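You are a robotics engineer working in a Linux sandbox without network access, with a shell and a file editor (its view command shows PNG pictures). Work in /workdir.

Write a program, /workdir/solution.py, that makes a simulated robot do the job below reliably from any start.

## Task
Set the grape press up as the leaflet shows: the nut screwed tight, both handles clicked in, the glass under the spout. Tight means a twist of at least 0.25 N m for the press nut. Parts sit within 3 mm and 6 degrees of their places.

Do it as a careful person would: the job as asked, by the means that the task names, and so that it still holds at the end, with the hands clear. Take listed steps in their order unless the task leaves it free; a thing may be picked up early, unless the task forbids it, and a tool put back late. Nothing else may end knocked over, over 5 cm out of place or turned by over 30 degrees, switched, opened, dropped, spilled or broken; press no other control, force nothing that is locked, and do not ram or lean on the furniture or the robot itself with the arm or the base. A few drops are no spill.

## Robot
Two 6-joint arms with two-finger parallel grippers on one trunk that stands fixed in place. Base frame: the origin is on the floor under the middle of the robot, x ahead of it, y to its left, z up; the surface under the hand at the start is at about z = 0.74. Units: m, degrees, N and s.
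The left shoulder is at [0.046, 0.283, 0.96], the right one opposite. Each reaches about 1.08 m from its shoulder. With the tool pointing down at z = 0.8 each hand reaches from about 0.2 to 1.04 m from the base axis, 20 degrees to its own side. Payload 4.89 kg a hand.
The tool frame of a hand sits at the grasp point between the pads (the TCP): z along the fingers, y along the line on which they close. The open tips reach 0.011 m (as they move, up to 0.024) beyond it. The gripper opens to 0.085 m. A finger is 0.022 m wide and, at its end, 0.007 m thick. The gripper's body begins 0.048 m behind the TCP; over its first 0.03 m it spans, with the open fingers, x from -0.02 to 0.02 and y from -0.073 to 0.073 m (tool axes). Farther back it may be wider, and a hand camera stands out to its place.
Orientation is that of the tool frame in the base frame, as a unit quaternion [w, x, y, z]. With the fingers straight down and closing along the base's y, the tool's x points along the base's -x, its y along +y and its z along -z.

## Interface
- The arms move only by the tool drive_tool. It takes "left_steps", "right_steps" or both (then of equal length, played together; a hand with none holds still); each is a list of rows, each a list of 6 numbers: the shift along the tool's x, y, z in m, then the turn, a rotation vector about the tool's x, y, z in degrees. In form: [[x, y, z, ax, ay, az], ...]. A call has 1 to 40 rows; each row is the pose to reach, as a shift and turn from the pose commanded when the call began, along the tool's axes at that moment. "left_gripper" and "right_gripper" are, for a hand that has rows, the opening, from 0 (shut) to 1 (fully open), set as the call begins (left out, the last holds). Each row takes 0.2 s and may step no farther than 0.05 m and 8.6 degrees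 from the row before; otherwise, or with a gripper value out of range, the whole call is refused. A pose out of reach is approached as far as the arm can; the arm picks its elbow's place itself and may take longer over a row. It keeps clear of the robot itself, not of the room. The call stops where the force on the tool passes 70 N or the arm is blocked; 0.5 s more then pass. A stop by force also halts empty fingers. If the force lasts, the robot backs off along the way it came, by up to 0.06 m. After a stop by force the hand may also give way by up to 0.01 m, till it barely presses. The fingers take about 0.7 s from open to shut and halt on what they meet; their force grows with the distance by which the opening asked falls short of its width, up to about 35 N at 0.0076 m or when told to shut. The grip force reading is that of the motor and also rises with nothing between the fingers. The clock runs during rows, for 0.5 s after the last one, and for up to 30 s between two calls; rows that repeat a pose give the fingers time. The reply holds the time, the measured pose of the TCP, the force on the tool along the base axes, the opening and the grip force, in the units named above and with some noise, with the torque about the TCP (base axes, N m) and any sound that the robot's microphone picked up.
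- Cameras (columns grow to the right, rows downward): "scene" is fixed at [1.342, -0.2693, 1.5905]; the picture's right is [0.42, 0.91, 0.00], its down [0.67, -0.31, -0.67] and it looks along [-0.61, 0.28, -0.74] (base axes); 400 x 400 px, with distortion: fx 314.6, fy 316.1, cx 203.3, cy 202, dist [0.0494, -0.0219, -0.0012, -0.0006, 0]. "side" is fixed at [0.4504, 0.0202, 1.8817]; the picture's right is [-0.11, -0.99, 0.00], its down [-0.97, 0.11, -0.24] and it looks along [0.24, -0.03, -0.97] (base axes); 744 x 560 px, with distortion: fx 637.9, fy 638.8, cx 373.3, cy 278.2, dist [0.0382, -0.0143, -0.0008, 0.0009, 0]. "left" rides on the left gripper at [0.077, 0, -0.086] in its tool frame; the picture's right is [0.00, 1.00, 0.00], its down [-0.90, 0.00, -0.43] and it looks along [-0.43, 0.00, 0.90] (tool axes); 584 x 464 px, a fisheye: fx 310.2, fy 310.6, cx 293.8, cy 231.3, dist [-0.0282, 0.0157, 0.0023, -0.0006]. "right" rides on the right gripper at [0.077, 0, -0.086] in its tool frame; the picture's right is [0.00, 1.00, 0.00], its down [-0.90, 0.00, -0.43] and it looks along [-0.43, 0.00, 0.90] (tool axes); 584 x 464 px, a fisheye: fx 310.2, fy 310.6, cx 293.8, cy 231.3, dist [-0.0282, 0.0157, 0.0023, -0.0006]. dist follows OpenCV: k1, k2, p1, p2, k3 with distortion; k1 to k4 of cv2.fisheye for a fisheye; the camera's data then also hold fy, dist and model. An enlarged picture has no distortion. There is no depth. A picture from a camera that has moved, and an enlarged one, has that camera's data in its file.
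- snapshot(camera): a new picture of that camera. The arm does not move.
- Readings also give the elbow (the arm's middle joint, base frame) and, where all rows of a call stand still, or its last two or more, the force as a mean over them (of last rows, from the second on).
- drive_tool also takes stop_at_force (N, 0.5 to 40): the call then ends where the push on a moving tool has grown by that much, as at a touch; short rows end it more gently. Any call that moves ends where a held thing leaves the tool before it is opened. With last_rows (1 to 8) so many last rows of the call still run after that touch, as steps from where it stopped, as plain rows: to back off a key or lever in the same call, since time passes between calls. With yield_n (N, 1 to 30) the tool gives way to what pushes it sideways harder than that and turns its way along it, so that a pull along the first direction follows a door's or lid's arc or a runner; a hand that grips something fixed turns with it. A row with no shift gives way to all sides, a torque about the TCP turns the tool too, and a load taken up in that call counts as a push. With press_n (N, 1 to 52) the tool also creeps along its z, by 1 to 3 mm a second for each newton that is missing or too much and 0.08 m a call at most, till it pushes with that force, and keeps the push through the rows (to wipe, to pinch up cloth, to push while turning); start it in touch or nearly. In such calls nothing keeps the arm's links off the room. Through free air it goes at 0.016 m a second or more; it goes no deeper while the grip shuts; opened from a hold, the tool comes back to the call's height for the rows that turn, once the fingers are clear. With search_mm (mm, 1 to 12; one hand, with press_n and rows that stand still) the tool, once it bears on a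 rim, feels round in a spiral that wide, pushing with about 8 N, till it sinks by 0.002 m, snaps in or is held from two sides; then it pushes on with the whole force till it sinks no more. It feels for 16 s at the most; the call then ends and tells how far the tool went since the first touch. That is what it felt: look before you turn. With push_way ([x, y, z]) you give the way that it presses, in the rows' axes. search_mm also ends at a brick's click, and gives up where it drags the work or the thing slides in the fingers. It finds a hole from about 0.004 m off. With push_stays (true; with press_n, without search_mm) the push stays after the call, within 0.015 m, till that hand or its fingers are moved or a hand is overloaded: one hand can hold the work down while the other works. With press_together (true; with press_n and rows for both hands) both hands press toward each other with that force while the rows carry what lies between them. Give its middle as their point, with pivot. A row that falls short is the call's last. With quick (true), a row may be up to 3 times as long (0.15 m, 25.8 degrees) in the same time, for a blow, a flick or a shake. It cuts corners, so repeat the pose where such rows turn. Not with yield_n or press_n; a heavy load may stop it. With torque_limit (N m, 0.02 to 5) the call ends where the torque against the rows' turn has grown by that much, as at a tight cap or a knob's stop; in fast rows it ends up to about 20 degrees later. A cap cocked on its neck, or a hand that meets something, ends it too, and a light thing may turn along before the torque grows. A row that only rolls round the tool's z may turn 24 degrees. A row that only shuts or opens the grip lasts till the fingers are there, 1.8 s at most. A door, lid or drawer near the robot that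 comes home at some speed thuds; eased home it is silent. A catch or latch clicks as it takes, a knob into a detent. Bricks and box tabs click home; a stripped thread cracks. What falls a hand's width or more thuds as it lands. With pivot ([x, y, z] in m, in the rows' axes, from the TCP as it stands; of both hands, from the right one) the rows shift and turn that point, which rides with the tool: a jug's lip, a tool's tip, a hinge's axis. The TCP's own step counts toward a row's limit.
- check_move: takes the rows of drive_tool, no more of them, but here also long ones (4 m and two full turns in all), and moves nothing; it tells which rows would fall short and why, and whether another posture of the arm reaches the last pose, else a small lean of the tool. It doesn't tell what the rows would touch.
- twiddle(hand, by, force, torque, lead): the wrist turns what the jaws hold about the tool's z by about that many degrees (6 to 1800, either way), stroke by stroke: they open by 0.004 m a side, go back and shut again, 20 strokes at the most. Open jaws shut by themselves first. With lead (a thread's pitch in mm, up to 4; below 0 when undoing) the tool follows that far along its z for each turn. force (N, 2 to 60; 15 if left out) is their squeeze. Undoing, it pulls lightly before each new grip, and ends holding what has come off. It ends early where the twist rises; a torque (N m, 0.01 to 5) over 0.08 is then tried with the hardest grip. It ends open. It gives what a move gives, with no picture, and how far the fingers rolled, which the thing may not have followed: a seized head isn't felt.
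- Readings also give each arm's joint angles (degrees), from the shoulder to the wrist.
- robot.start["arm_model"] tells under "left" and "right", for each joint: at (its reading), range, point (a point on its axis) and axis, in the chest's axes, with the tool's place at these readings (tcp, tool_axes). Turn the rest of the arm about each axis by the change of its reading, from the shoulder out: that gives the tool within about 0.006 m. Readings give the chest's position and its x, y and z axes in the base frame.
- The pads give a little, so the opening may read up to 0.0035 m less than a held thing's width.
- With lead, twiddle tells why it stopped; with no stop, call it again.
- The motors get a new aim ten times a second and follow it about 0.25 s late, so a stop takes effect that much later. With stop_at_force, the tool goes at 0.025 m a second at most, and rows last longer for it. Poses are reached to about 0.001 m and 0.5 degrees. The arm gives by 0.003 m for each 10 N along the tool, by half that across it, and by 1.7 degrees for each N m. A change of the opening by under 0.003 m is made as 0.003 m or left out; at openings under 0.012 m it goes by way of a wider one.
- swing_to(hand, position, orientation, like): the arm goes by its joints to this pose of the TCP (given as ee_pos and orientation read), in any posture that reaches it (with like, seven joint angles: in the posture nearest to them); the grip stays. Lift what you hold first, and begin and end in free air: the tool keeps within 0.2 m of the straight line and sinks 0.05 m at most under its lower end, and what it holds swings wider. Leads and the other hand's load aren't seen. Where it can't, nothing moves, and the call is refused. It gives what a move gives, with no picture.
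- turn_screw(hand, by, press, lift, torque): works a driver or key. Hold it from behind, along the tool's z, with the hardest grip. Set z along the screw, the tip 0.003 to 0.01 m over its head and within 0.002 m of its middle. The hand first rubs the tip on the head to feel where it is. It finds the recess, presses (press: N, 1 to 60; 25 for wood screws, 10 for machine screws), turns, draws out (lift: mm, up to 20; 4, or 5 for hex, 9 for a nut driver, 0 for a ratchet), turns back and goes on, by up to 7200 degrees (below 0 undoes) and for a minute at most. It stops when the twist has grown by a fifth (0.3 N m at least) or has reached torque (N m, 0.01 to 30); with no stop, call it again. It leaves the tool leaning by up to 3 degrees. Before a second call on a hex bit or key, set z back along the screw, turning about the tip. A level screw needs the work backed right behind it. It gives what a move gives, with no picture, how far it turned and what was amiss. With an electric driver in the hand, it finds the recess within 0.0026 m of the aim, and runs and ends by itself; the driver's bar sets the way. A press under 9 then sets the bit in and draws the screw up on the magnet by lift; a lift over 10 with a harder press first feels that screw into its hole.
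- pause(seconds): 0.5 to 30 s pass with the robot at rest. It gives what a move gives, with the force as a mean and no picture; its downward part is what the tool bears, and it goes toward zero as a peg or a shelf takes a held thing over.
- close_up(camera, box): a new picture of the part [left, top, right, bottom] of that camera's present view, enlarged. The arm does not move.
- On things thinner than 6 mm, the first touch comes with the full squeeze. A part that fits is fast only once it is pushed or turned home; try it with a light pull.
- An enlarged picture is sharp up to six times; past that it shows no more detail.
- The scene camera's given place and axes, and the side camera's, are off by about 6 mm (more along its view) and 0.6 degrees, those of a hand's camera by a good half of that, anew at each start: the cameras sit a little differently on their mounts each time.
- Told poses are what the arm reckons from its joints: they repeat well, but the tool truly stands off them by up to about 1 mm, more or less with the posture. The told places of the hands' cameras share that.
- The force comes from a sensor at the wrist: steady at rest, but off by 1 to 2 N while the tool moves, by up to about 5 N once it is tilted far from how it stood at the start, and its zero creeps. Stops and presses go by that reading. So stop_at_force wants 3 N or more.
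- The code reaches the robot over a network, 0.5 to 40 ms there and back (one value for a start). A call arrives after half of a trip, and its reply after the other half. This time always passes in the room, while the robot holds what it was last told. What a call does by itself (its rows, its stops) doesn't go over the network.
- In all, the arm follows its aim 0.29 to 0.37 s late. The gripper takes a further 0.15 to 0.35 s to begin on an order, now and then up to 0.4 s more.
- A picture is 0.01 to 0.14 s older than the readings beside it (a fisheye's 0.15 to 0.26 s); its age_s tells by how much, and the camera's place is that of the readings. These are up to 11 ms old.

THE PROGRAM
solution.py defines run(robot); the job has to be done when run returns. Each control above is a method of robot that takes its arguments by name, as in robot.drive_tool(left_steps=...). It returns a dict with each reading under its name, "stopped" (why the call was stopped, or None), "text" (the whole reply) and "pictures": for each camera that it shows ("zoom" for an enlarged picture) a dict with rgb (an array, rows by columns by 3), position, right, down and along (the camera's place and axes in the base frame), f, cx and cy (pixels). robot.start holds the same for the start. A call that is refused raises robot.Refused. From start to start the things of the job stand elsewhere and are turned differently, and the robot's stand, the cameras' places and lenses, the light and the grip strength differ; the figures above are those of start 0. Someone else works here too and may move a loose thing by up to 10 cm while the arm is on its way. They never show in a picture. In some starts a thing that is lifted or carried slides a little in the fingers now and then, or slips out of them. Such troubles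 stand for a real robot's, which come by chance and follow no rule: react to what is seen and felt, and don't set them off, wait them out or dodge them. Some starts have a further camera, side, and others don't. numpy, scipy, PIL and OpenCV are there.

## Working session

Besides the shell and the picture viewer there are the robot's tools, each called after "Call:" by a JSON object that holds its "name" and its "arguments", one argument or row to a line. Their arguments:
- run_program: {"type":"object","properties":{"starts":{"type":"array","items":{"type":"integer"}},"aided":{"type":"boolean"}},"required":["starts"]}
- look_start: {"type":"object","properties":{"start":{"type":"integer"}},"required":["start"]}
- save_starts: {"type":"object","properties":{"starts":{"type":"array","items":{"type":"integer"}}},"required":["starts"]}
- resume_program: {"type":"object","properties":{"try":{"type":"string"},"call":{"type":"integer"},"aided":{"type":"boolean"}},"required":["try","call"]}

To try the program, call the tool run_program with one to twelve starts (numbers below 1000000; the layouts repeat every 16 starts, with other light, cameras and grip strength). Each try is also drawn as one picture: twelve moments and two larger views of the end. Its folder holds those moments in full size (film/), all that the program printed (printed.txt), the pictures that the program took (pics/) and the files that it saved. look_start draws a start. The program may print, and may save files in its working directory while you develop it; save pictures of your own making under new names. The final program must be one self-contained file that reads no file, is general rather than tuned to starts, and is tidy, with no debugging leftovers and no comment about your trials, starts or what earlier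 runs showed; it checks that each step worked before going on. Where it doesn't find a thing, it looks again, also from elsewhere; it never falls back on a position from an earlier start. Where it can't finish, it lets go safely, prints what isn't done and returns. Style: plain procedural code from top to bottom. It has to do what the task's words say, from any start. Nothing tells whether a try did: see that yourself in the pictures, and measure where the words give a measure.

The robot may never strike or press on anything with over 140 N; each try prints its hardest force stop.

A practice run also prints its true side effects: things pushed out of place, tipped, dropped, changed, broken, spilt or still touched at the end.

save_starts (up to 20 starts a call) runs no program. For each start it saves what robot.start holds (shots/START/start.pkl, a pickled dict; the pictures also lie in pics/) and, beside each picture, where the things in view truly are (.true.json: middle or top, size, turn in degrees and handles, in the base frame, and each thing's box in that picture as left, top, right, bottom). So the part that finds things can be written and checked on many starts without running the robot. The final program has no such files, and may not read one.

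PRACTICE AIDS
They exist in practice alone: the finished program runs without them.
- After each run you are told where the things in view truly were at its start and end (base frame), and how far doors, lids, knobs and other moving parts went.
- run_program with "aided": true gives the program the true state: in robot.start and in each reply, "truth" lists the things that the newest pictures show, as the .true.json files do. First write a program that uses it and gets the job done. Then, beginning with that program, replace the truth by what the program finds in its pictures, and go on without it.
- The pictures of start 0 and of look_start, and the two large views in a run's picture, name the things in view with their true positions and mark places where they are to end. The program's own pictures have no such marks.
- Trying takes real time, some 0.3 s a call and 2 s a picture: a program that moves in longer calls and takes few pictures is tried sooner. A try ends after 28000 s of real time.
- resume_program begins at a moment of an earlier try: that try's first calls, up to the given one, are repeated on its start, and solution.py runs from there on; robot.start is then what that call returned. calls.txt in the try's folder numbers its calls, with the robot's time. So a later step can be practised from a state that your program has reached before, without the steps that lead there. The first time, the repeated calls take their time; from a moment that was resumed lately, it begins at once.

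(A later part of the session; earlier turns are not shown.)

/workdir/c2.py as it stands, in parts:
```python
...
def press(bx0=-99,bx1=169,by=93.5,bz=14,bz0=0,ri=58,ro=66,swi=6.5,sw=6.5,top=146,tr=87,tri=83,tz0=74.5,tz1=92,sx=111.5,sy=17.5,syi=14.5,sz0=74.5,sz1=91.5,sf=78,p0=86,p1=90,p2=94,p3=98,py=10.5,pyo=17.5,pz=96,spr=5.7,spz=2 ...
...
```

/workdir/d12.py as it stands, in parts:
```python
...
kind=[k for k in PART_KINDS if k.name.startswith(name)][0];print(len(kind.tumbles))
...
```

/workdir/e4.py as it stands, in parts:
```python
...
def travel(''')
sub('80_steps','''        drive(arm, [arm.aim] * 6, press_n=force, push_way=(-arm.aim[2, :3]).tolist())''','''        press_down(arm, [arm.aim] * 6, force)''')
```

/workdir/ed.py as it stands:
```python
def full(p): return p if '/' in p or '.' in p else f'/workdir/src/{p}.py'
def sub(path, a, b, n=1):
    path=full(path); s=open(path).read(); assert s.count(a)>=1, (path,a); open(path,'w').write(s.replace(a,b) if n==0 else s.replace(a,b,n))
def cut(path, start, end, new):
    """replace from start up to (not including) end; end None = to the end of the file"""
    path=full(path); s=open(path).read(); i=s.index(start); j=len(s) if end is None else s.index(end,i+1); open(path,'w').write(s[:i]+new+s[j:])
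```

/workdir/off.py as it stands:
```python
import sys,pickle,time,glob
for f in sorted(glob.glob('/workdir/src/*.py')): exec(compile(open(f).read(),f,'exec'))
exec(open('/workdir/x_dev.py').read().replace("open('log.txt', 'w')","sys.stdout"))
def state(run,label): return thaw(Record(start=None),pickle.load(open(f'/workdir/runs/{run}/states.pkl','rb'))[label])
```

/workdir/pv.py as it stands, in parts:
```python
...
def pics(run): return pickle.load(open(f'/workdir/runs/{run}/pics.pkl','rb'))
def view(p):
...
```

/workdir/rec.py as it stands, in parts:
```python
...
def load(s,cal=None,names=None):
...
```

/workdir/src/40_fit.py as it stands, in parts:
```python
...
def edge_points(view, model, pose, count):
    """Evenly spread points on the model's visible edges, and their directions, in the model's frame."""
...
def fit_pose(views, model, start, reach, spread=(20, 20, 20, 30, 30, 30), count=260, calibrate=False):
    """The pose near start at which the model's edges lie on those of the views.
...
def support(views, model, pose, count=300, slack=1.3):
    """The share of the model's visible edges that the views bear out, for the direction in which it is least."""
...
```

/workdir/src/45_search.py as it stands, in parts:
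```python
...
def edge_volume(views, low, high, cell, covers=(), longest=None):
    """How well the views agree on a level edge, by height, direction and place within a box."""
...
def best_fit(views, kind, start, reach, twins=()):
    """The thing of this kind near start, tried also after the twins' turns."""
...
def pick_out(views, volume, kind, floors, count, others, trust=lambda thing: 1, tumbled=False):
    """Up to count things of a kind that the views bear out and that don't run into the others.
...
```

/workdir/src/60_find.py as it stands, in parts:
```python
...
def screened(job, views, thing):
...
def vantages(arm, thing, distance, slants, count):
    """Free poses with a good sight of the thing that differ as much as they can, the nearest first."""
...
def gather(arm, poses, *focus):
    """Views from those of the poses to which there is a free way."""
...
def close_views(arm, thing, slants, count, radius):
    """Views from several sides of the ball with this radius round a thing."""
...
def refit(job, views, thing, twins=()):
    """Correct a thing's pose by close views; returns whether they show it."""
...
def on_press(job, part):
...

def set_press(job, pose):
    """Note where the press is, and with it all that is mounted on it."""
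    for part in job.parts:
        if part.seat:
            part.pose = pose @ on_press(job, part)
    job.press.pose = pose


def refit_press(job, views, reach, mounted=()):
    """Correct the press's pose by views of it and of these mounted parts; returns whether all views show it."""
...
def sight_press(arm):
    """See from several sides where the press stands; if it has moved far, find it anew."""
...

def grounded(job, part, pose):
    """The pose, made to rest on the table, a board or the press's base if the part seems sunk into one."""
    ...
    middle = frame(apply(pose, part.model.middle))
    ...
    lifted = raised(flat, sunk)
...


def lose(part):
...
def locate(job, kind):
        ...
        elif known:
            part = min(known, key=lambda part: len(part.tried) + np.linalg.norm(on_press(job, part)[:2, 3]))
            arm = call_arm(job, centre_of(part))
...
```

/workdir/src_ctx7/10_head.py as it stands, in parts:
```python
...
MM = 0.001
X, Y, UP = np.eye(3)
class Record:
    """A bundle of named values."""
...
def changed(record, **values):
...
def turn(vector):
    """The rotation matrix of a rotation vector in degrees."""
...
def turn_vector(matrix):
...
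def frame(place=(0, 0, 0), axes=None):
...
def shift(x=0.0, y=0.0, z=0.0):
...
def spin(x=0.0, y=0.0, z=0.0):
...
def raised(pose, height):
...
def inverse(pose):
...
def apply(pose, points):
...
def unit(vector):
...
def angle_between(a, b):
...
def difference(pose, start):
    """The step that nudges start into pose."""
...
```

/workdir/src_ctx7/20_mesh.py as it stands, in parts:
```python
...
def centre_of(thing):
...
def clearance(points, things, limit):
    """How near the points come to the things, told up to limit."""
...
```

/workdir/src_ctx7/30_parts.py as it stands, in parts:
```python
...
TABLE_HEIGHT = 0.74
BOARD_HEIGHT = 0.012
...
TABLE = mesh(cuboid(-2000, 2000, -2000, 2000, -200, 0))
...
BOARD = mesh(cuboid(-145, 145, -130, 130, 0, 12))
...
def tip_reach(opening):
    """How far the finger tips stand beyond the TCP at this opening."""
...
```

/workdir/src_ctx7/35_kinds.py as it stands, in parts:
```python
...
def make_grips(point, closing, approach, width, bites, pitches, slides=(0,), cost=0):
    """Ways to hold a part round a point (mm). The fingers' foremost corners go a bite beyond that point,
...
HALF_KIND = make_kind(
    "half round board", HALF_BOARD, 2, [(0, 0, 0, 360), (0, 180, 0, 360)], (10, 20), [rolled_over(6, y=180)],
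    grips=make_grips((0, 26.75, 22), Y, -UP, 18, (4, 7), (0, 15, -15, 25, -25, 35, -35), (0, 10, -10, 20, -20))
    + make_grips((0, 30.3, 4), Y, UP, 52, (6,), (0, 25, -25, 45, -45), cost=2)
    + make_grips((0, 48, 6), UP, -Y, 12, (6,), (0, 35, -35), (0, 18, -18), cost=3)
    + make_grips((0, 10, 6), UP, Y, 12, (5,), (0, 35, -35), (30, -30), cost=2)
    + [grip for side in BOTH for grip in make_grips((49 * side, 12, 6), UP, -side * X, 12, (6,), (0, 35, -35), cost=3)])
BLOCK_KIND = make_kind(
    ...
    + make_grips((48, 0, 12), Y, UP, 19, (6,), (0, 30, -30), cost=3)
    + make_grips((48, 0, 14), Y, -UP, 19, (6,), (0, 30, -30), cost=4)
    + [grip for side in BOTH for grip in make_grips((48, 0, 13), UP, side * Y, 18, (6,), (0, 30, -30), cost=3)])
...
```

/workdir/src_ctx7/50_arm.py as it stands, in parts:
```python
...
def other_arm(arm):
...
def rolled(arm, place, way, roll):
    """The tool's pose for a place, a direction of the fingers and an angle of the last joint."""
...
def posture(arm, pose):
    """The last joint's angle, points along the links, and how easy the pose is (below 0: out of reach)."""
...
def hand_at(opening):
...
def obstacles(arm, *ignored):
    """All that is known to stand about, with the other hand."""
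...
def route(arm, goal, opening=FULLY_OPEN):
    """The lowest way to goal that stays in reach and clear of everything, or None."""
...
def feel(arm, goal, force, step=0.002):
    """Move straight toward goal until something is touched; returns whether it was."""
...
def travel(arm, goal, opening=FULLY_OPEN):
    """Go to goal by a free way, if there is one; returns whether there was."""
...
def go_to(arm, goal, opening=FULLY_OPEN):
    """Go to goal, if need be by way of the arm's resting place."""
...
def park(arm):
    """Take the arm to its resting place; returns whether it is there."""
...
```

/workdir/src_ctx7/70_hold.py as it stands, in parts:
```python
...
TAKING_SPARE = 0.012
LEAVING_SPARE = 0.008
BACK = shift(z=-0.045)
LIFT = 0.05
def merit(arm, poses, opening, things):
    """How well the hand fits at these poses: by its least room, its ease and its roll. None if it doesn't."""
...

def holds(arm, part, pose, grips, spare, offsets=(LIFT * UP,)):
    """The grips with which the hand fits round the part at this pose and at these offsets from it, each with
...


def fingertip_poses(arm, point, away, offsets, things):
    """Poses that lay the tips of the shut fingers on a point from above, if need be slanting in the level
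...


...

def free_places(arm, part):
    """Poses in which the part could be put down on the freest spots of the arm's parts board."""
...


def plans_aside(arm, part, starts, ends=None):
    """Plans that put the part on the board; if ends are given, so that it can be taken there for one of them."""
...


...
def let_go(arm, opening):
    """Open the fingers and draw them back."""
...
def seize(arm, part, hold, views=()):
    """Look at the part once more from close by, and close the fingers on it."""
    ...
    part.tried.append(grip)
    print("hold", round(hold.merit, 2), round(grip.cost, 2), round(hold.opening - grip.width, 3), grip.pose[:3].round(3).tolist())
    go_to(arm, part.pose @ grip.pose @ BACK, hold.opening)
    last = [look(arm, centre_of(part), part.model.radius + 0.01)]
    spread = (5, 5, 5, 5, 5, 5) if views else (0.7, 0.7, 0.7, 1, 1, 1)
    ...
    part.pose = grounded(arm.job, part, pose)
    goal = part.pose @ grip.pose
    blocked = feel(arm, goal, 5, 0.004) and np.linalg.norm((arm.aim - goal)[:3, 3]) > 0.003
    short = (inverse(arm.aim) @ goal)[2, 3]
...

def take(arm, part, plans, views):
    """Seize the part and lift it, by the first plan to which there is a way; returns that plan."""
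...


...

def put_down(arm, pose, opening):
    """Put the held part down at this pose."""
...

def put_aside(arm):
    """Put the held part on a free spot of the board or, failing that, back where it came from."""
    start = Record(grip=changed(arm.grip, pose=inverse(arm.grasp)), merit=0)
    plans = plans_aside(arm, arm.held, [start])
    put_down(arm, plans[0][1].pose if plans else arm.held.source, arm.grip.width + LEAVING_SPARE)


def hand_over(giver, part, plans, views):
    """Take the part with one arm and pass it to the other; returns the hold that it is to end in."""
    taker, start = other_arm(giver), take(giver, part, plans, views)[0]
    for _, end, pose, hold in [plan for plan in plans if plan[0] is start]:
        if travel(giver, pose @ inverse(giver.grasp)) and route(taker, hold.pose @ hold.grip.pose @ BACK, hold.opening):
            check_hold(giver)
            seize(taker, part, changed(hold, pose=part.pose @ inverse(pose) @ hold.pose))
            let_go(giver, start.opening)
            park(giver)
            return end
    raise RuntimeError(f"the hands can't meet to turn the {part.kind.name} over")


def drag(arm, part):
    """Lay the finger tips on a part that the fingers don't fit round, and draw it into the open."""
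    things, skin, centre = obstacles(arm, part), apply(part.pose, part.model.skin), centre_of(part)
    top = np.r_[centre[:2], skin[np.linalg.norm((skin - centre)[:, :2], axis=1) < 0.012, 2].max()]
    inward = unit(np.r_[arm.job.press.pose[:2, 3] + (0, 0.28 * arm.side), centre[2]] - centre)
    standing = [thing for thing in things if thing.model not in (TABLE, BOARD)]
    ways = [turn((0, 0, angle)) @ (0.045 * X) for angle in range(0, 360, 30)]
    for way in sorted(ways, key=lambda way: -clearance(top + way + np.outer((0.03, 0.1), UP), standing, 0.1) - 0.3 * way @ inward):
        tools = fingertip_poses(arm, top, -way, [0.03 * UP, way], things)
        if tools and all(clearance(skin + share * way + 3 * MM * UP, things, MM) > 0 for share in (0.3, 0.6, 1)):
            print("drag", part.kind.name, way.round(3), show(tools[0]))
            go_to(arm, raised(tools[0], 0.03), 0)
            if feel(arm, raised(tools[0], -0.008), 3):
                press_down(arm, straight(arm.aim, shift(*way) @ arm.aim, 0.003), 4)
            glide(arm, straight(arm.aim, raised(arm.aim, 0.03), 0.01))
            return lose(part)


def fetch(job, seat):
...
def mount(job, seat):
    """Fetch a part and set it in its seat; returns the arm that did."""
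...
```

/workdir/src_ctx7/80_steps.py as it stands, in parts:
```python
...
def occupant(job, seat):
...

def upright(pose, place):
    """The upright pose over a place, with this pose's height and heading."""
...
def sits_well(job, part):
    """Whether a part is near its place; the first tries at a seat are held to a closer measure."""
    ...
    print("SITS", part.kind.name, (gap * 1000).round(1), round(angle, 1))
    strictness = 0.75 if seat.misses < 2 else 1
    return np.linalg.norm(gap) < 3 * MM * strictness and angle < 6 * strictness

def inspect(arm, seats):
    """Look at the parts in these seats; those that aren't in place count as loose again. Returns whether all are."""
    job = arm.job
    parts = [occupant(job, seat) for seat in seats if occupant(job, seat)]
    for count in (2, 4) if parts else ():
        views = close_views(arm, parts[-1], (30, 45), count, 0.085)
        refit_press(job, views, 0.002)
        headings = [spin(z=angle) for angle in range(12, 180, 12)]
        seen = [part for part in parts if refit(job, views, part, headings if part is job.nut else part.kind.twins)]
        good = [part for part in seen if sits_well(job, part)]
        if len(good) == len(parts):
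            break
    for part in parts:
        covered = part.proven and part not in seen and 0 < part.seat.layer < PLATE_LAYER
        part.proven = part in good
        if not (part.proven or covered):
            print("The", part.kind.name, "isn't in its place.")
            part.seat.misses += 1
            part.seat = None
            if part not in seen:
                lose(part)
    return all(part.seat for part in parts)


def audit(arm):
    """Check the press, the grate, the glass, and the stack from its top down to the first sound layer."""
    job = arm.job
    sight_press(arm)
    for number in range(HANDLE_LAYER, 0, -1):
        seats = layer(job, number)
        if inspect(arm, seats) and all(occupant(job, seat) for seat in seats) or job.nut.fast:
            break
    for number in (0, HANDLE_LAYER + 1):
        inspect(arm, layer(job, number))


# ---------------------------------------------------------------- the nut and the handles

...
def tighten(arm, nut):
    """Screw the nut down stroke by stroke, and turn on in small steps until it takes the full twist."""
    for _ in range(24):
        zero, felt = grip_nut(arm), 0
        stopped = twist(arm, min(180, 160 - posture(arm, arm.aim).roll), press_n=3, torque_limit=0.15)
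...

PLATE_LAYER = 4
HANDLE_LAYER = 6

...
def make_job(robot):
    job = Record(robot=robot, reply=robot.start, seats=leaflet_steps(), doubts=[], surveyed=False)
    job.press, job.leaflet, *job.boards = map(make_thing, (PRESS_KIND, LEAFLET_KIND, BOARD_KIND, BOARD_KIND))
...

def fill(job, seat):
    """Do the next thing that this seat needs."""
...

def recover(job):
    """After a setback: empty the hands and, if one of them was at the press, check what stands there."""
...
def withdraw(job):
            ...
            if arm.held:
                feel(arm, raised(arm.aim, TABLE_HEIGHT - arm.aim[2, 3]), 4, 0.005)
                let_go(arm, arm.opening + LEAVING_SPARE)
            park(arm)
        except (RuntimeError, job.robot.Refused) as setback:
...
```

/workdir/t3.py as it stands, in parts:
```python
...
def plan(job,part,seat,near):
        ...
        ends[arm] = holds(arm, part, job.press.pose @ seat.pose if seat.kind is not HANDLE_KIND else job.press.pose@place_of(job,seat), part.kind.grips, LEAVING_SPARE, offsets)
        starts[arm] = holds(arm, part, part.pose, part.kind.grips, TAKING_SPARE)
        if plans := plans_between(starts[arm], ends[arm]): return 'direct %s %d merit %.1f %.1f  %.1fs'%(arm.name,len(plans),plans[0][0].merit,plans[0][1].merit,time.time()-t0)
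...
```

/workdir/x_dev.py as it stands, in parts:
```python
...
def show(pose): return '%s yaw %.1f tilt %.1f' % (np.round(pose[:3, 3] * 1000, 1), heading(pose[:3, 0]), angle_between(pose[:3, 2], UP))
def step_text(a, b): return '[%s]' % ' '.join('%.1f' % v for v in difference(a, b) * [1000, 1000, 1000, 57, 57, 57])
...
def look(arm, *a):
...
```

```bash
cd /workdir && cat > d15.py <<'E'
from off import *
import pv,re
print=say
for run_ in sys.argv[1:]:
    P=pv.pics(run_);S=pickle.load(open(f'runs/{run_}/states.pkl','rb'))
    for label in S:
        if not re.match(r'open[1-6]',label): continue
        job=state(run_,label);c=S[label]['calls']
        ps=[p for p in P if p['call']<=c][-2:]
        views=[pv.view(p) for p in ps]
        for v,p in zip(views,ps): v.screens=apply(v.tool,hand_at(p['opening']).screens)
        out=[]
        for part in sorted([p for p in job.parts if p.seat and 0<p.seat.layer<5],key=lambda p:p.seat.layer):
            vs=screened(job,views,part)
            f=best_fit(vs,part.kind,part.pose,0.005)
            borne=sorted(support([v],part.model,f.pose) for v in vs)
            n=[len(edge_points(v,part.model,f.pose,300)[0]) for v in vs]
            T=ps[-1]['truth'];t=min(T,key=lambda t:np.linalg.norm(centre_of(part)-t['centre']))
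            e=np.linalg.norm((centre_of(f)-t['centre'])[:2])*1000;e0=np.linalg.norm((centre_of(part)-t['centre'])[:2])*1000
            out.append('L%d %.2f/%.2f n%d e%.1f(%.1f) a%.0f'%(part.seat.layer,f.support,borne[0],min(n),e,e0,np.degrees(np.linalg.norm(difference(f.pose,part.pose)[3:]))))
        print(run_[-2:],label,' | '.join(out))
E
python d15.py 023_start35 023_start39 023_start47 023_start38
```

```text
35 open11 
35 open10 L1 0.63/0.57 n209 e1.3(1.3) a0
35 open6 L1 0.68/0.65 n162 e0.4(0.4) a1 | L1 0.62/0.61 n103 e0.9(0.8) a2 | L2 0.73/0.70 n158 e0.4(0.4) a0 | L2 0.77/0.72 n158 e0.7(0.6) a0 | L3 0.75/0.73 n250 e0.6(0.6) a0
35 open5 L1 0.72/0.67 n88 e0.8(0.8) a2 | L1 0.64/0.36 n54 e0.8(1.0) a1 | L2 0.82/0.76 n124 e0.9(0.7) a1 | L2 0.71/0.68 n114 e1.1(0.8) a1 | L3 0.79/0.78 n226 e0.9(0.9) a0 | L3 0.83/0.80 n229 e0.7(0.7) a0
35 open4 L1 0.71/0.48 n50 e0.6(0.7) a2 | L1 0.76/0.39 n37 e1.0(1.0) a1 | L2 0.79/0.78 n87 e0.8(0.6) a1 | L2 0.68/0.63 n70 e0.8(0.8) a1 | L3 0.75/0.59 n104 e0.5(0.8) a5 | L3 0.77/0.75 n111 e0.6(0.5) a1 | L4 0.70/0.64 n241 e0.6(0.6) a1
35 open4x L1 0.73/0.62 n60 e1.0(0.9) a3 | L1 0.79/0.34 n31 e1.1(1.1) a1 | L2 0.75/0.72 n76 e0.9(0.7) a1 | L2 0.69/0.69 n60 e0.7(0.9) a3 | L3 0.80/0.10 n17 e1.0(1.0) a0 | L3 0.83/0.78 n114 e0.6(0.7) a1 | L4 0.68/0.60 n163 e0.9(0.8) a1
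35 open3 L1 0.72/0.67 n86 e0.9(1.1) a0 | L1 0.66/0.38 n34 e0.7(0.1) a1 | L2 0.77/0.77 n74 e1.0(1.0) a1 | L2 0.77/0.68 n65 e0.8(1.0) a1 | L3 0.78/0.75 n99 e1.5(1.3) a1 | L3 0.70/0.66 n120 e0.6(0.9) a1 | L4 0.70/0.67 n178 e0.8(1.1) a1
35 open3x L1 0.70/0.53 n45 e0.8(1.1) a0 | L1 0.89/0.35 n29 e0.3(0.3) a1 | L2 0.69/0.27 n21 e1.2(1.1) a1 | L2 0.77/0.28 n23 e1.1(1.2) a1 | L3 0.89/0.86 n85 e1.3(1.4) a0 | L3 0.75/0.64 n97 e0.6(0.9) a1 | L4 0.65/0.56 n139 e0.9(1.1) a0
35 open2 L1 0.71/0.61 n49 e0.8(1.1) a1 | L1 0.85/0.32 n31 e0.4(0.4) a2 | L2 0.70/0.24 n20 e1.2(1.1) a1 | L2 0.75/0.29 n24 e1.1(1.3) a1 | L3 0.89/0.85 n85 e1.3(1.4) a0 | L3 0.75/0.70 n97 e0.6(0.9) a1 | L4 0.65/0.54 n139 e1.0(1.1) a1
35 open2x L1 0.66/0.53 n40 e1.0(1.0) a2 | L1 0.50/0.20 n13 e0.4(0.1) a0 | L2 0.82/0.66 n52 e1.0(0.9) a0 | L2 0.83/0.56 n43 e0.8(0.9) a1 | L3 0.88/0.67 n46 e1.2(1.2) a1 | L3 0.73/0.64 n101 e0.6(0.8) a1 | L4 0.72/0.70 n150 e0.8(0.9) a4
35 open1 L1 0.71/0.62 n42 e1.1(1.1) a1 | L1 0.51/0.20 n13 e0.4(0.1) a1 | L2 0.84/0.67 n51 e1.1(1.0) a1 | L2 0.79/0.53 n43 e0.9(1.0) a1 | L3 0.88/0.67 n45 e1.5(1.2) a1 | L3 0.75/0.64 n102 e0.6(0.9) a0 | L4 0.72/0.70 n150 e0.9(1.0) a4
39 open11 
39 open10 L1 0.76/0.72 n211 e0.7(0.7) a0
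39 open6 L1 0.63/0.62 n91 e0.2(0.5) a3 | L1 0.69/0.67 n78 e0.4(0.4) a2 | L2 0.77/0.73 n165 e0.9(0.9) a2 | L2 0.78/0.69 n190 e0.4(0.4) a1 | L3 0.87/0.82 n244 e0.6(0.6) a0
39 open5 L1 0.70/0.66 n52 e0.2(0.6) a1 | L1 0.68/0.68 n88 e0.5(0.5) a0 | L2 0.75/0.74 n106 e0.7(0.9) a2 | L2 0.72/0.69 n124 e0.5(0.3) a1 | L3 0.78/0.69 n226 e0.8(0.8) a0 | L3 0.85/0.76 n246 e0.5(0.5) a0
39 open4 L1 0.75/0.37 n24 e0.6(0.5) a1 | L1 0.64/0.39 n61 e0.5(0.7) a1 | L2 0.78/0.71 n68 e0.3(0.0) a3 | L2 0.75/0.63 n75 e1.0(0.6) a0 | L3 0.82/0.78 n88 e0.4(0.1) a1 | L3 0.75/0.70 n109 e1.2(1.3) a0 | L4 0.59/0.57 n241 e0.3(0.3) a2
39 open4x L1 0.63/0.59 n57 e0.4(0.4) a2 | L1 0.70/0.33 n29 e2.2(0.4) a6 | L2 0.82/0.72 n58 e0.7(0.7) a3 | L2 0.72/0.69 n65 e0.2(0.2) a3 | L3 0.77/0.74 n110 e0.6(0.6) a1 | L3 0.87/0.15 n14 e0.5(0.6) a1 | L4 0.64/0.58 n159 e0.4(0.5) a3
39 open3 L1 0.73/0.67 n63 e0.6(0.5) a2 | L1 0.67/0.17 n16 e1.0(0.5) a3 | L2 0.66/0.59 n58 e0.9(0.8) a2 | L2 0.73/0.56 n72 e1.3(1.1) a1 | L3 0.74/0.73 n109 e0.3(0.9) a2 | L3 0.84/0.71 n75 e0.4(0.6) a1 | L4 0.66/0.59 n156 e0.7(1.1) a1
39 open3x L1 0.74/0.27 n20 e0.5(0.6) a2 | L1 0.42/0.14 n16 e1.4(0.7) a2 | L2 0.60/0.41 n59 e0.9(0.1) a3 | L2 0.71/0.25 n27 e0.5(0.5) a1 | L3 0.75/0.68 n89 e0.7(1.2) a1 | L3 0.73/0.59 n56 e0.7(0.6) a1 | L4 0.64/0.60 n143 e0.9(1.3) a3
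39 open2 L1 0.72/0.31 n20 e0.8(0.3) a3 | L1 0.70/0.35 n30 e0.8(0.3) a6 | L2 0.76/0.65 n74 e0.6(0.7) a1 | L2 0.88/0.28 n20 e0.8(1.0) a2 | L3 0.75/0.71 n77 e0.1(0.8) a3 | L3 0.77/0.75 n79 e0.6(0.4) a2 | L4 0.67/0.63 n175 e0.5(0.9) a2
39 open2x L1 0.68/0.24 n19 e0.7(0.6) a1 | L1 0.72/0.71 n98 e0.7(0.7) a1 | L2 0.70/0.60 n65 e0.5(0.2) a1 | L2 0.83/0.69 n78 e0.8(0.7) a0 | L3 0.79/0.76 n71 e0.7(1.3) a1 | L3 0.77/0.68 n155 e0.8(0.7) a1 | L4 0.63/0.55 n145 e1.1(1.4) a4
39 open1 L1 0.82/0.00 n4 e0.4(0.5) a2 | L1 0.64/0.46 n63 e0.9(0.5) a1 | L2 0.76/0.61 n44 e0.6(0.8) a1 | L2 0.85/0.83 n83 e0.8(1.1) a0 | L3 0.87/0.42 n30 e0.5(1.0) a1 | L3 0.78/0.70 n95 e0.4(0.6) a1 | L4 0.62/0.58 n147 e0.7(1.2) a0
47 open11 
47 open10 L1 0.73/0.71 n237 e1.0(1.0) a0
47 open6 L1 0.75/0.66 n89 e0.7(1.0) a1 | L1 0.72/0.69 n128 e0.2(0.3) a1 | L2 0.79/0.79 n163 e0.5(0.7) a0 | L2 0.75/0.75 n156 e0.7(0.6) a0 | L3 0.84/0.75 n230 e0.2(0.2) a0
47 open5 L1 0.54/0.36 n55 e0.6(0.6) a1 | L1 0.69/0.59 n104 e0.2(0.1) a2 | L2 0.77/0.74 n127 e0.1(0.4) a3 | L2 0.71/0.63 n114 e0.5(0.4) a1 | L3 0.72/0.67 n227 e0.3(0.4) a0 | L3 0.80/0.78 n229 e0.4(0.4) a0
47 open4 L1 0.88/0.39 n26 e1.4(1.4) a1 | L1 0.70/0.66 n68 e0.8(0.7) a1 | L2 0.90/0.80 n53 e1.0(1.1) a1 | L2 0.77/0.70 n75 e1.1(1.1) a1 | L3 0.78/0.73 n85 e0.3(0.5) a2 | L3 0.83/0.77 n116 e0.8(1.0) a1 | L4 0.66/0.65 n235 e0.3(0.3) a2
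47 open4x L1 0.85/0.40 n34 e0.2(0.3) a2 | L1 0.63/0.61 n67 e0.6(0.2) a1 | L2 0.73/0.72 n78 e0.2(0.2) a2 | L2 0.64/0.60 n60 e0.1(0.0) a1 | L3 0.78/0.11 n13 e0.7(0.6) a2 | L3 0.81/0.80 n110 e0.2(0.2) a0 | L4 0.59/0.55 n158 e0.5(0.7) a1
47 open3 L1 0.64/0.58 n55 e0.5(0.2) a0 | L1 0.65/0.62 n92 e0.3(0.3) a3 | L2 0.77/0.76 n77 e0.2(0.2) a1 | L2 0.67/0.62 n61 e0.3(0.1) a1 | L3 0.65/0.58 n79 e0.3(0.4) a1 | L3 0.60/0.59 n126 e0.3(0.2) a4 | L4 0.63/0.54 n165 e0.4(0.7) a1
47 open3x L1 0.76/0.22 n21 e0.6(1.3) a3 | L1 0.61/0.24 n24 e0.9(0.5) a4 | L2 0.86/0.86 n60 e0.7(0.9) a1 | L2 0.72/0.49 n34 e0.9(0.9) a2 | L3 0.80/0.74 n52 e1.1(1.3) a1 | L3 0.76/0.72 n73 e0.5(0.8) a0 | L4 0.78/0.74 n155 e0.9(1.2) a1
47 open2 L1 0.65/0.23 n17 e0.5(0.3) a1 | L1 0.75/0.38 n29 e0.6(0.3) a3 | L2 0.78/0.73 n59 e0.3(0.0) a1 | L2 0.70/0.65 n65 e0.1(0.2) a1 | L3 0.64/0.56 n49 e0.6(0.2) a1 | L3 0.79/0.73 n65 e0.1(0.1) a1 | L4 0.69/0.65 n135 e0.5(0.5) a2
47 open2x L1 0.81/0.33 n34 e1.0(1.2) a1 | L1 0.51/0.33 n52 e1.4(0.6) a3 | L2 0.88/0.80 n55 e0.8(1.0) a0 | L2 0.77/0.72 n73 e0.9(0.8) a1 | L3 0.85/0.80 n69 e1.4(1.3) a1 | L3 0.79/0.78 n106 e0.2(0.8) a1 | L4 0.69/0.58 n152 e1.0(1.3) a1
47 open1 L1 0.75/0.73 n92 e0.9(1.2) a3 | L1 0.58/0.03 n6 e0.8(0.6) a1 | L2 0.75/0.72 n68 e0.5(1.0) a1 | L2 0.85/0.80 n75 e0.6(0.8) a1 | L3 0.71/0.66 n152 e0.9(1.2) a2 | L3 0.74/0.37 n29 e0.3(0.8) a1 | L4 0.66/0.61 n131 e1.0(1.3) a2
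38 open11 
38 open10 L1 0.62/0.61 n226 e0.5(0.5) a0
38 open6 L1 0.65/0.58 n115 e0.2(0.3) a1 | L1 0.62/0.42 n72 e0.5(0.3) a2 | L2 0.72/0.67 n193 e0.2(0.1) a1 | L2 0.73/0.56 n167 e1.1(0.6) a3 | L3 0.83/0.77 n220 e0.5(0.5) a0
38 open5 L1 0.71/0.64 n100 e0.4(0.4) a1 | L1 0.58/0.35 n56 e0.1(0.2) a1 | L2 0.79/0.78 n116 e0.2(0.1) a0 | L2 0.75/0.70 n125 e0.6(0.7) a1 | L3 0.77/0.61 n229 e0.6(0.6) a0 | L3 0.61/0.53 n227 e1.0(1.0) a0
38 open4 L1 0.70/0.69 n66 e0.2(0.3) a2 | L1 0.77/0.48 n43 e0.7(0.4) a1 | L2 0.77/0.72 n51 e0.2(0.2) a1 | L2 0.73/0.69 n70 e0.5(0.6) a1 | L3 0.80/0.65 n116 e0.5(0.6) a0 | L3 0.77/0.71 n107 e0.6(0.7) a0 | L4 0.60/0.57 n241 e0.5(0.5) a0
38 open4x L1 0.34/0.28 n47 e1.5(0.1) a4 | L1 0.62/0.23 n37 e1.7(0.6) a2 | L2 0.79/0.69 n55 e0.3(3.7) a3 | L2 0.66/0.66 n82 e0.3(4.3) a2 | L3 0.24/0.22 n106 e11.3(11.3) a13 | L3 0.71/0.48 n51 e0.3(2.6) a1 | L4 0.62/0.55 n166 e0.7(1.4) a1
38 open3 L1 0.63/0.63 n74 e1.0(1.3) a1 | L1 0.45/0.35 n44 e1.3(1.3) a3 | L2 0.70/0.69 n71 e1.0(3.6) a4 | L2 0.47/0.36 n70 e2.4(4.2) a7 | L3 0.18/0.10 n139 e8.8(11.4) a10 | L3 0.71/0.64 n91 e0.3(2.5) a2 | L4 0.57/0.48 n160 e1.1(2.0) a4
38 open3x L1 0.48/0.12 n23 e1.0(1.1) a3 | L1 0.48/0.30 n33 e1.1(1.1) a2 | L2 0.78/0.31 n22 e0.3(3.5) a3 | L2 0.63/0.57 n71 e0.4(4.1) a3 | L3 0.21/0.18 n77 e9.0(11.3) a7 | L3 0.72/0.67 n76 e0.3(2.4) a2 | L4 0.61/0.47 n143 e0.8(2.0) a4
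38 open2 L1 0.46/0.41 n60 e1.3(1.3) a2 | L1 0.70/0.11 n30 e0.9(1.4) a1 | L2 0.76/0.32 n29 e1.9(3.3) a11 | L2 0.63/0.62 n77 e0.5(4.0) a3 | L3 0.32/0.23 n129 e13.0(11.3) a2 | L3 0.80/0.74 n78 e0.3(2.2) a2 | L4 0.53/0.41 n131 e1.0(2.2) a2
38 open2x L1 0.69/0.66 n64 e2.3(1.3) a5 | L1 0.77/0.47 n40 e0.9(1.1) a1 | L2 0.79/0.75 n84 e0.6(4.3) a4 | L2 0.59/0.45 n55 e0.4(4.9) a3 | L3 0.37/0.28 n71 e5.4(11.8) a9 | L3 0.75/0.62 n96 e0.4(3.3) a2 | L4 0.66/0.60 n146 e0.8(1.5) a3
38 open1 L1 0.76/0.57 n53 e0.3(0.8) a2 | L1 0.78/0.50 n51 e0.3(0.7) a1 | L2 0.76/0.75 n80 e0.2(4.1) a4 | L2 0.71/0.66 n53 e0.7(4.5) a3 | L3 0.23/0.15 n111 e9.2(11.3) a10 | L3 0.73/0.58 n94 e0.5(2.9) a3 | L4 0.68/0.59 n151 e0.4(1.4) a1
```

```bash
cd /workdir && cat > e3.py <<'E'
from ed import *
# ---- skewed holds
cut('70_hold','def holds(','def fingertip_poses','''def levelling(tool, width):
    """A small turn about the finger tips that brings the line on which they close nearer to level."""
    angle = np.clip(np.degrees(np.arctan(-tool[2, 1] / tool[2, 2])), -15, 15)
    return shift(z=tip_reach(width) - 0.005) @ spin(x=angle) @ shift(z=0.005 - tip_reach(width))


def holds(arm, part, pose, grips, spare, offsets=(LIFT * UP,), askew=False):
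    """The grips with which the hand fits round the part at this pose and at these offsets from it, each with
    its merit and the fingers' opening, for each of the poses that are the same to the part; the best first.
    With askew, the fingers may come at a leaning part a little askew and turn it into line as they close."""
    things, found = obstacles(arm, part), []
    if len(part.kind.alike) > 2 and angle_between(pose[:3, 2], UP) > 2:
        level = unit(np.cross(UP, pose[:3, 2]))
        pose = frame(pose[:3, 3], np.array([np.cross(level, pose[:3, 2]), level, pose[:3, 2]]).T)
    for grip, alike in product(grips, part.kind.alike):
        square = pose @ alike @ grip.pose
        ways = [(np.eye(4), spare, 0, things), (np.eye(4), spare / 2, 2, things)] if square[2, 2] < -0.2 else []
        if ways and askew and 0.12 < abs(square[2, 1]) < 0.6:
            ways.append((levelling(square, grip.width), spare, 3, things + [part]))
        for skew, gap, fine, around in ways:
            tool = square @ skew
            poses = [tool, tool @ shift(z=-0.02), tool @ BACK] + [shift(*offset) @ tool for offset in offsets]
            worth = merit(arm, poses, grip.width + gap, around)
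            if worth is not None:
                worth -= fine + grip.cost + 3 * part.tried.count(grip)
                found.append(Record(grip=grip, pose=pose @ alike, skew=skew, opening=grip.width + gap, merit=worth))
                break
    return sorted(found, key=lambda hold: -hold.merit)


def ways_to_take(arm, part):
    return holds(arm, part, part.pose, part.kind.grips, TAKING_SPARE, askew=True)


def before(hold):
    """The tool's pose from which the fingers advance to a hold."""
    return hold.pose @ hold.grip.pose @ hold.skew @ BACK


''')
sub('70_hold','''    go_to(arm, part.pose @ grip.pose @ BACK, hold.opening)
''','''    go_to(arm, before(hold), hold.opening)
''')
sub('70_hold','''round(hold.opening - grip.width, 3), grip''','''round(hold.opening - grip.width, 3), turn_vector(hold.skew[:3, :3]).round()[0], grip''')
sub('70_hold','    goal = part.pose @ grip.pose\n','    goal = part.pose @ grip.pose @ hold.skew\n')
cut('70_hold','def take(','def put_down','''def set_down(arm):
    """Lower the held part as it hangs until it touches, and let it go."""
    part = arm.held
    feel(arm, raised(arm.aim, TABLE_HEIGHT + 0.02 - arm.aim[2, 3]), 3, 0.003)
    let_go(arm, arm.opening + LEAVING_SPARE)
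    lose(part)


def take(arm, part, plans, views):
    """Seize the part and lift it, by the first plan to which there is a way; returns that plan."""
    plan = next((plan for plan in plans[:8] if route(arm, before(plan[0]), plan[0].opening)), plans[0])
    seize(arm, part, plan[0], views)
    part.source = centre_of(part)
    if feel(arm, raised(arm.aim, LIFT), 12, 0.005) or not check_hold(arm):
        part.tried.append(arm.grip)
        set_down(arm)
        raise RuntimeError(f"the {part.kind.name} doesn't lift well")
    return plan


def check_hold(arm):
    """See how the held part sits in the fingers, and whether it has slid; returns whether it could be made out."""
    part, start, borne = arm.held, arm.grasp, 0
    view = look(arm, centre_of(part), part.model.radius + 0.01)
    own = [changed(view, camera=arm.mount @ arm.correction, screens=hand_at(arm.opening).screens)]
    text = []
    for span in (0.3, 4, 10):
        grasp = fit_pose(own, part.model, start, max(span, 1.5) * MM, (span, 0.3, span, 0.3, 2 * span, 1))
        better = support(own, part.model, grasp, slack=2.5)
        text += [step_text(grasp, start), round(better, 2)]
        if better > max(1.5 * borne, 0.65 * part.kind.least):
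            arm.grasp, borne = grasp, better
            text.append("SLID" * (span > 1))
        if borne > 0.6:
            break
    print("in hand", *text)
    part.pose = view.tool @ arm.grasp
    return borne > 0


''')
cut('70_hold','def put_aside','def drag','''def put_aside(arm):
    """Put the held part on a free spot of the board: in its usual way of lying if that can be done, else as it hangs."""
    part = arm.held
    if check_hold(arm):
        if plans := plans_aside(arm, part, [Record(grip=changed(arm.grip, pose=inverse(arm.grasp)), merit=0)]):
            return put_down(arm, plans[0][1].pose, arm.grip.width + LEAVING_SPARE)
    travel(arm, raised(arm.aim, LIFT))
    for spot in [*free_spots(arm, part), part.source]:
        if travel(arm, rolled(arm, np.r_[spot[:2], arm.aim[2, 3]], -UP, posture(arm, arm.aim).roll)):
            return set_down(arm)
    raise RuntimeError(f"there is no place for the {part.kind.name}")


def clear_away(job, part):
    """Take a part off the press and put it on a board."""
    for arm in sorted(job.arms, key=lambda arm: np.linalg.norm(centre_of(part) - arm.base)):
        park(other_arm(arm))
        if plans := plans_aside(arm, part, ways_to_take(arm, part)):
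            part.seat = None
            end = take(arm, part, plans, ())[1]
            return put_down(arm, end.pose, end.opening)
    raise RuntimeError(f"the {part.kind.name} can't be taken off the press")


def hand_over(giver, part, plans, views):
    """Take the part with one arm and pass it to the other; returns the hold that it is to end in."""
    taker, start = other_arm(giver), take(giver, part, plans, views)[0]
    for _, end, pose, hold in [plan for plan in plans if plan[0] is start]:
        if travel(giver, pose @ inverse(giver.grasp)) and route(taker, before(hold), hold.opening) and check_hold(giver):
            seize(taker, part, changed(hold, pose=part.pose @ inverse(pose) @ hold.pose))
            let_go(giver, start.opening)
            park(giver)
            return end
    part.tried.append(start.grip)
    raise RuntimeError(f"the hands can't meet to turn the {part.kind.name} over")


''')
sub('70_hold','starts[arm] = holds(arm, part, part.pose, part.kind.grips, TAKING_SPARE)','starts[arm] = ways_to_take(arm, part)')
cut('70_hold','def free_places','def plans_aside','''def standing_things(arm, part):
    return [thing for thing in obstacles(arm, part) if thing.model not in (TABLE, BOARD)]


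def free_spots(arm, part):
    """The freest spots of the arm's parts board."""
    job, things = arm.job, standing_things(arm, part)
    boards = [board for board in job.boards if board.pose is not None and (board.pose - job.press.pose)[1, 3] * arm.side > 0]
    spots = [apply(board.pose, (x, y, BOARD_HEIGHT)) for board in boards
             for x in np.linspace(-0.085, 0.085, 5) for y in np.linspace(-0.07, 0.07, 5)]
    return sorted(spots, key=lambda spot: -clearance(spot + np.outer((0.01, 0.05, 0.1), UP), things, 0.13))[:4]


def free_places(arm, part):
    """Poses in which the part could be put down on the freest spots."""
    things, poses = standing_things(arm, part), []
    for spot, yaw in product(free_spots(arm, part), range(0, 360, 45)):
        axes = turn((0, 0, yaw)) @ turn((*part.kind.rests[0][:2], 0))
        pose = frame(spot - axes @ part.model.middle * (1, 1, 0) - (part.model.corners @ axes[2]).min() * UP, axes)
        if clearance(apply(pose, part.model.skin), things, 0.011) > 0.01:
            poses.append(pose)
    return poses


''')
sub('70_hold','''    standing = [thing for thing in things if thing.model not in (TABLE, BOARD)]
    ways =''','''    standing = standing_things(arm, part)
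    ways =''')
sub('35_kinds','''make_grips((48, 0, 14), Y, -UP, 19, (6,), (0, 30, -30), cost=4)''','''make_grips((48, 0, 14), Y, -UP, 19, (10,), (0, 30, -30), cost=6)''')
sub('35_kinds','''-side * X, 12, (6,), (0, 35, -35), cost=3)''','''-side * X, 12, (6, 12), (0, 35, -35), cost=3)''')

# ---- parts on the press
sub('60_find','''def set_press(job, pose):''','''def lies_on_press(job, part):
    place = apply(inverse(job.press.pose), centre_of(part))
    return np.linalg.norm(place[:2]) < 0.115 and place[2] > 0.07


def set_press(job, pose):''')
sub('60_find','''        if part.seat:
            part.pose = pose @ on_press(job, part)''','''        if part.seat:
            part.pose = pose @ on_press(job, part)''')
sub('60_find','''def grounded(''','''def search_press(arm):
    """Look whether the parts that are missing lie on the press."""
    job, place = arm.job, arm.job.press.pose[:3, 3]
    missing = [part for part in job.parts if part.pose is None]
    if missing:
        views = gather(arm, vantages(arm, job.press, 0.3, (15, 30), 4), place + 0.15 * UP, 0.125)
        volume = edge_volume(views, place + (-0.12, -0.12, 0.08), place + (0.12, 0.12, 0.26), 0.002)
        for part in missing:
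            known = [thing for thing in job.things if thing.pose is not None and thing.model is not TABLE]
            sights = screened(job, views, changed(job.press))
            for found in pick_out(sights, volume, part.kind, place[2] + np.arange(0.08, 0.21, 0.005), 1, known, tumbled=True):
                part.pose = found.pose
                print("found on the press", part.kind.name, show(part.pose), round(found.support, 2))


def grounded(''')
sub('60_find','''key=lambda part: len(part.tried) + np.linalg.norm(on_press(job, part)[:2, 3]))''','''key=lambda part: (not lies_on_press(job, part),
                                                len(part.tried) + np.linalg.norm(on_press(job, part)[:2, 3])))''')

# ---- stack checks
sub('80_steps','''def upright(''','''def column(job, number):
    """The seats of a layer; in the stack, with all those beneath it."""
    return [seat for seat in job.seats if seat.layer == number or 0 < seat.layer < number <= NUT_LAYER]


def upright(''')
sub('80_steps','strictness = 0.75 if seat.misses < 2 else 1','strictness = 0.75 if seat.misses < 2 and not part.proven else 1')
cut('80_steps','def inspect(','# ---------------------------------------------------------------- the nut','''def inspect(arm, seats):
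    """Look at the parts in these seats; those that aren't in place count as loose again. Returns whether all are."""
    job = arm.job
    parts = [occupant(job, seat) for seat in seats if occupant(job, seat)]
    covered = [part for part in parts if part.kind is HALF_KIND and part.proven and len(parts) > 4]
    headings = [spin(z=angle) for angle in range(12, 180, 12)]
    for count in (2, 4) if parts else ():
        views = close_views(arm, parts[-1], (30, 45), count, 0.085)
        refit_press(job, views, 0.002)
        seen = [part for part in parts[::-1]
                if refit(job, views, part, headings if part is job.nut else () if part.proven else part.kind.twins)]
        good = [part for part in parts if (sits_well(job, part) if part in seen else part in covered)]
        if good == parts:
            break
    for part in parts:
        part.proven = part in good
        if not part.proven:
            print("The", part.kind.name, "isn't in its place.")
            part.seat.misses += 1
            part.seat = None
            if part not in seen:
                lose(part)
    return all(part.seat for part in parts)


def audit(arm):
    """Check the press and what is mounted on it, but for a stack that the nut has closed."""
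    job = arm.job
    sight_press(arm)
    for number in (HANDLE_LAYER if job.closed else NUT_LAYER, 0, HANDLE_LAYER + 1):
        inspect(arm, column(job, number))
    search_press(arm)


''')
sub('80_steps','''    for _ in range(24):
        zero, felt''','''    arm.job.closed = True
    for _ in range(24):
        zero, felt''')
sub('80_steps','PLATE_LAYER = 4\n','NUT_LAYER = 5\n')
sub('80_steps','doubts=[], surveyed=False)','doubts=[], surveyed=False, closed=False)')
cut('80_steps','def fill(','def recover','''def in_the_way(job, seat):
    """The parts that have to come off the press before this seat is filled, the topmost first."""
    parts = [part for part in job.parts if part.pose is not None and lies_on_press(job, part)
             and (not part.seat or 0 < seat.layer < part.seat.layer)]
    if [part.kind for part in parts] == [seat.kind] and not parts[0].seat:
        return []
    return sorted(parts, key=lambda part: -centre_of(part)[2])


def fill(job, seat):
    """Do the next thing that this seat needs."""
    part = occupant(job, seat)
    if part:
        arm = min(job.arms, key=lambda arm: np.linalg.norm(centre_of(part) - arm.base))
        park(other_arm(arm))
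        seat.fasten(arm, part)
        part.fast = True
    elif cover := in_the_way(job, seat):
        clear_away(job, cover[0])
    elif not inspect(mount(job, seat), column(job, seat.layer)):
        raise RuntimeError("a part has to be set again")


''')
sub('80_steps','''                feel(arm, raised(arm.aim, TABLE_HEIGHT - arm.aim[2, 3]), 4, 0.005)
                let_go(arm, arm.opening + LEAVING_SPARE)
''','''                set_down(arm)
''')
E
python e3.py; python build.py x_dev.py x_s1.py; python chk.py; cat t3.py; cat d12.py
```

```text
unused: ['ALL_KINDS', 'run']
from off import *
def old(run,label):
    job=state(run,label)
    if not hasattr(job,'boards'):
        job.boards=[t for t in job.things if t.kind is BOARD_KIND];job.leaflet=[t for t in job.things if t.kind is LEAFLET_KIND][0]
        for b in job.boards: b.pose[2,3]=0.74
        job.leaflet.model=LEAFLET
        for p in job.parts: p.tried=[];p.proven=True
    return job
def plan(job,part,seat,near):
    for a in job.arms: a.aim=rolled(a, np.array([0.45, 0.52 * a.side, TABLE_HEIGHT + 0.33]), -UP, 0);a.opening=0.085
    t0=time.time();offsets = seat.way @ job.press.pose[:3, :3].T;starts={};ends={}
    for arm in (near, other_arm(near)):
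        ends[arm] = holds(arm, part, job.press.pose @ seat.pose if seat.kind is not HANDLE_KIND else job.press.pose@place_of(job,seat), part.kind.grips, LEAVING_SPARE, offsets)
        starts[arm] = holds(arm, part, part.pose, part.kind.grips, TAKING_SPARE)
        if plans := plans_between(starts[arm], ends[arm]): return 'direct %s %d merit %.1f %.1f  %.1fs'%(arm.name,len(plans),plans[0][0].merit,plans[0][1].merit,time.time()-t0)
    for arm in starts:
        if plans := ends[arm] and plans_aside(arm, part, starts[arm], ends[arm]): return 'aside %s %d cost %.1f %.1fs'%(arm.name,len(plans),plans[0][0].grip.cost,time.time()-t0)
        if plans := plans_across(arm, part, starts[arm], ends[other_arm(arm)]):
            s,e,pose,h=plans[0];g=pose@s.grip.pose;w=h.pose@h.grip.pose
            return 'across %s %d costs %.1f %.1f at %s ways %s %s %.1fs'%(arm.name,len(plans),s.grip.cost,e.grip.cost,pose[:3,3].round(2),g[:3,2].round(2),w[:3,2].round(2),time.time()-t0)
    return 'NONE %s %.1fs'%([(len(starts[a]),len(ends[a])) for a in starts],time.time()-t0)
if __name__=='__main__':
    job=old('019_start19','setback1');part=[p for p in job.parts if p.kind is HANDLE_KIND and not p.seat][0]
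    print(plan(job,part,open_seats(job)[0],job.arms[0]))
    job=old('019_start22','setback3')
    for part in [p for p in job.parts if p.kind is BLOCK_KIND and not p.seat]:
        if part.pose[2,2]>0.9: part.pose=part.pose@spin(x=90)
        print(plan(job,part,open_seats(job)[0],job.arms[0]))
    rng=np.random.default_rng(1)
    for run in sys.argv[1:]:
      for kind,label,rests in ((GRATE_KIND,'bearings',[(0,90)]),(HALF_KIND,'open11',[(0,180)]),(BLOCK_KIND,'open9',[(90,0),(180,0)]),(PLATE_KIND,'open5',[(180,0)]),(NUT_KIND,'open4',[(180,0),(90,0)]),(GLASS_KIND,'open1',[(0,86),(180,0)])):
        for r in rests:
          for k in range(2):
            job=old(run,label);part=[p for p in job.parts if p.kind is kind and not p.seat][0];seat=open_seats(job)[0]
            axes=turn((0,0,rng.uniform(0,360)))@turn((*r,0));c=centre_of(part)
            if kind is GRATE_KIND: c=c+(0.0,0.04,0)
            part.pose=frame((*(c-axes@kind.model.middle)[:2],0.752-(kind.model.corners@axes[2]).min()),axes)
            print(run[4:],kind.name,r,plan(job,part,seat,job.arms[0 if c[1]>job.press.pose[1,3] else 1]))
from pv import *
import time
exec(open('x_dev.py').read().replace("open('log.txt', 'w')","sys.stdout"))
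def state(run,label): return thaw(Record(start=None),pickle.load(open(f'/workdir/runs/{run}/states.pkl','rb'))[label])
run_,label,a,b,name=sys.argv[1:6]
job=state(run_,label);P=pics(run_);views=[view(P[i]) for i in range(int(a),int(b))]
kind=[k for k in PART_KINDS if k.name.startswith(name)][0];print(len(kind.tumbles))
t=time.time()
volume = edge_volume(views, *search_box(views), 0.002, busy_patterns(job), 0.16);print(volume.marks.shape,time.time()-t)
for thing in job.parts+job.fixtures:
    if thing.pose is not None: erase(volume,thing)
known=[thing for thing in job.things if thing.pose is not None and thing.model is not TABLE]
res=[]
for rest in kind.tumbles:
    for m in best_matches(volume,kind,rest,[0.74,0.752],2): res.append(m)
print(time.time()-t)
fits=[best_fit(views,kind,m,0.004) for m in res];print(time.time()-t)
for f,m in sorted(zip(fits,res),key=lambda f:-f[0].support)[:8]: print(show(f.pose),round(f.support,2),centre_of(f).round(3),step_text(f.pose,m))
f=max(fits,key=lambda f:f.support)
mont([overlay(v,[(kind.model,f.pose)]) for v in views[:4]],'v/a.png',2,0.8)
```

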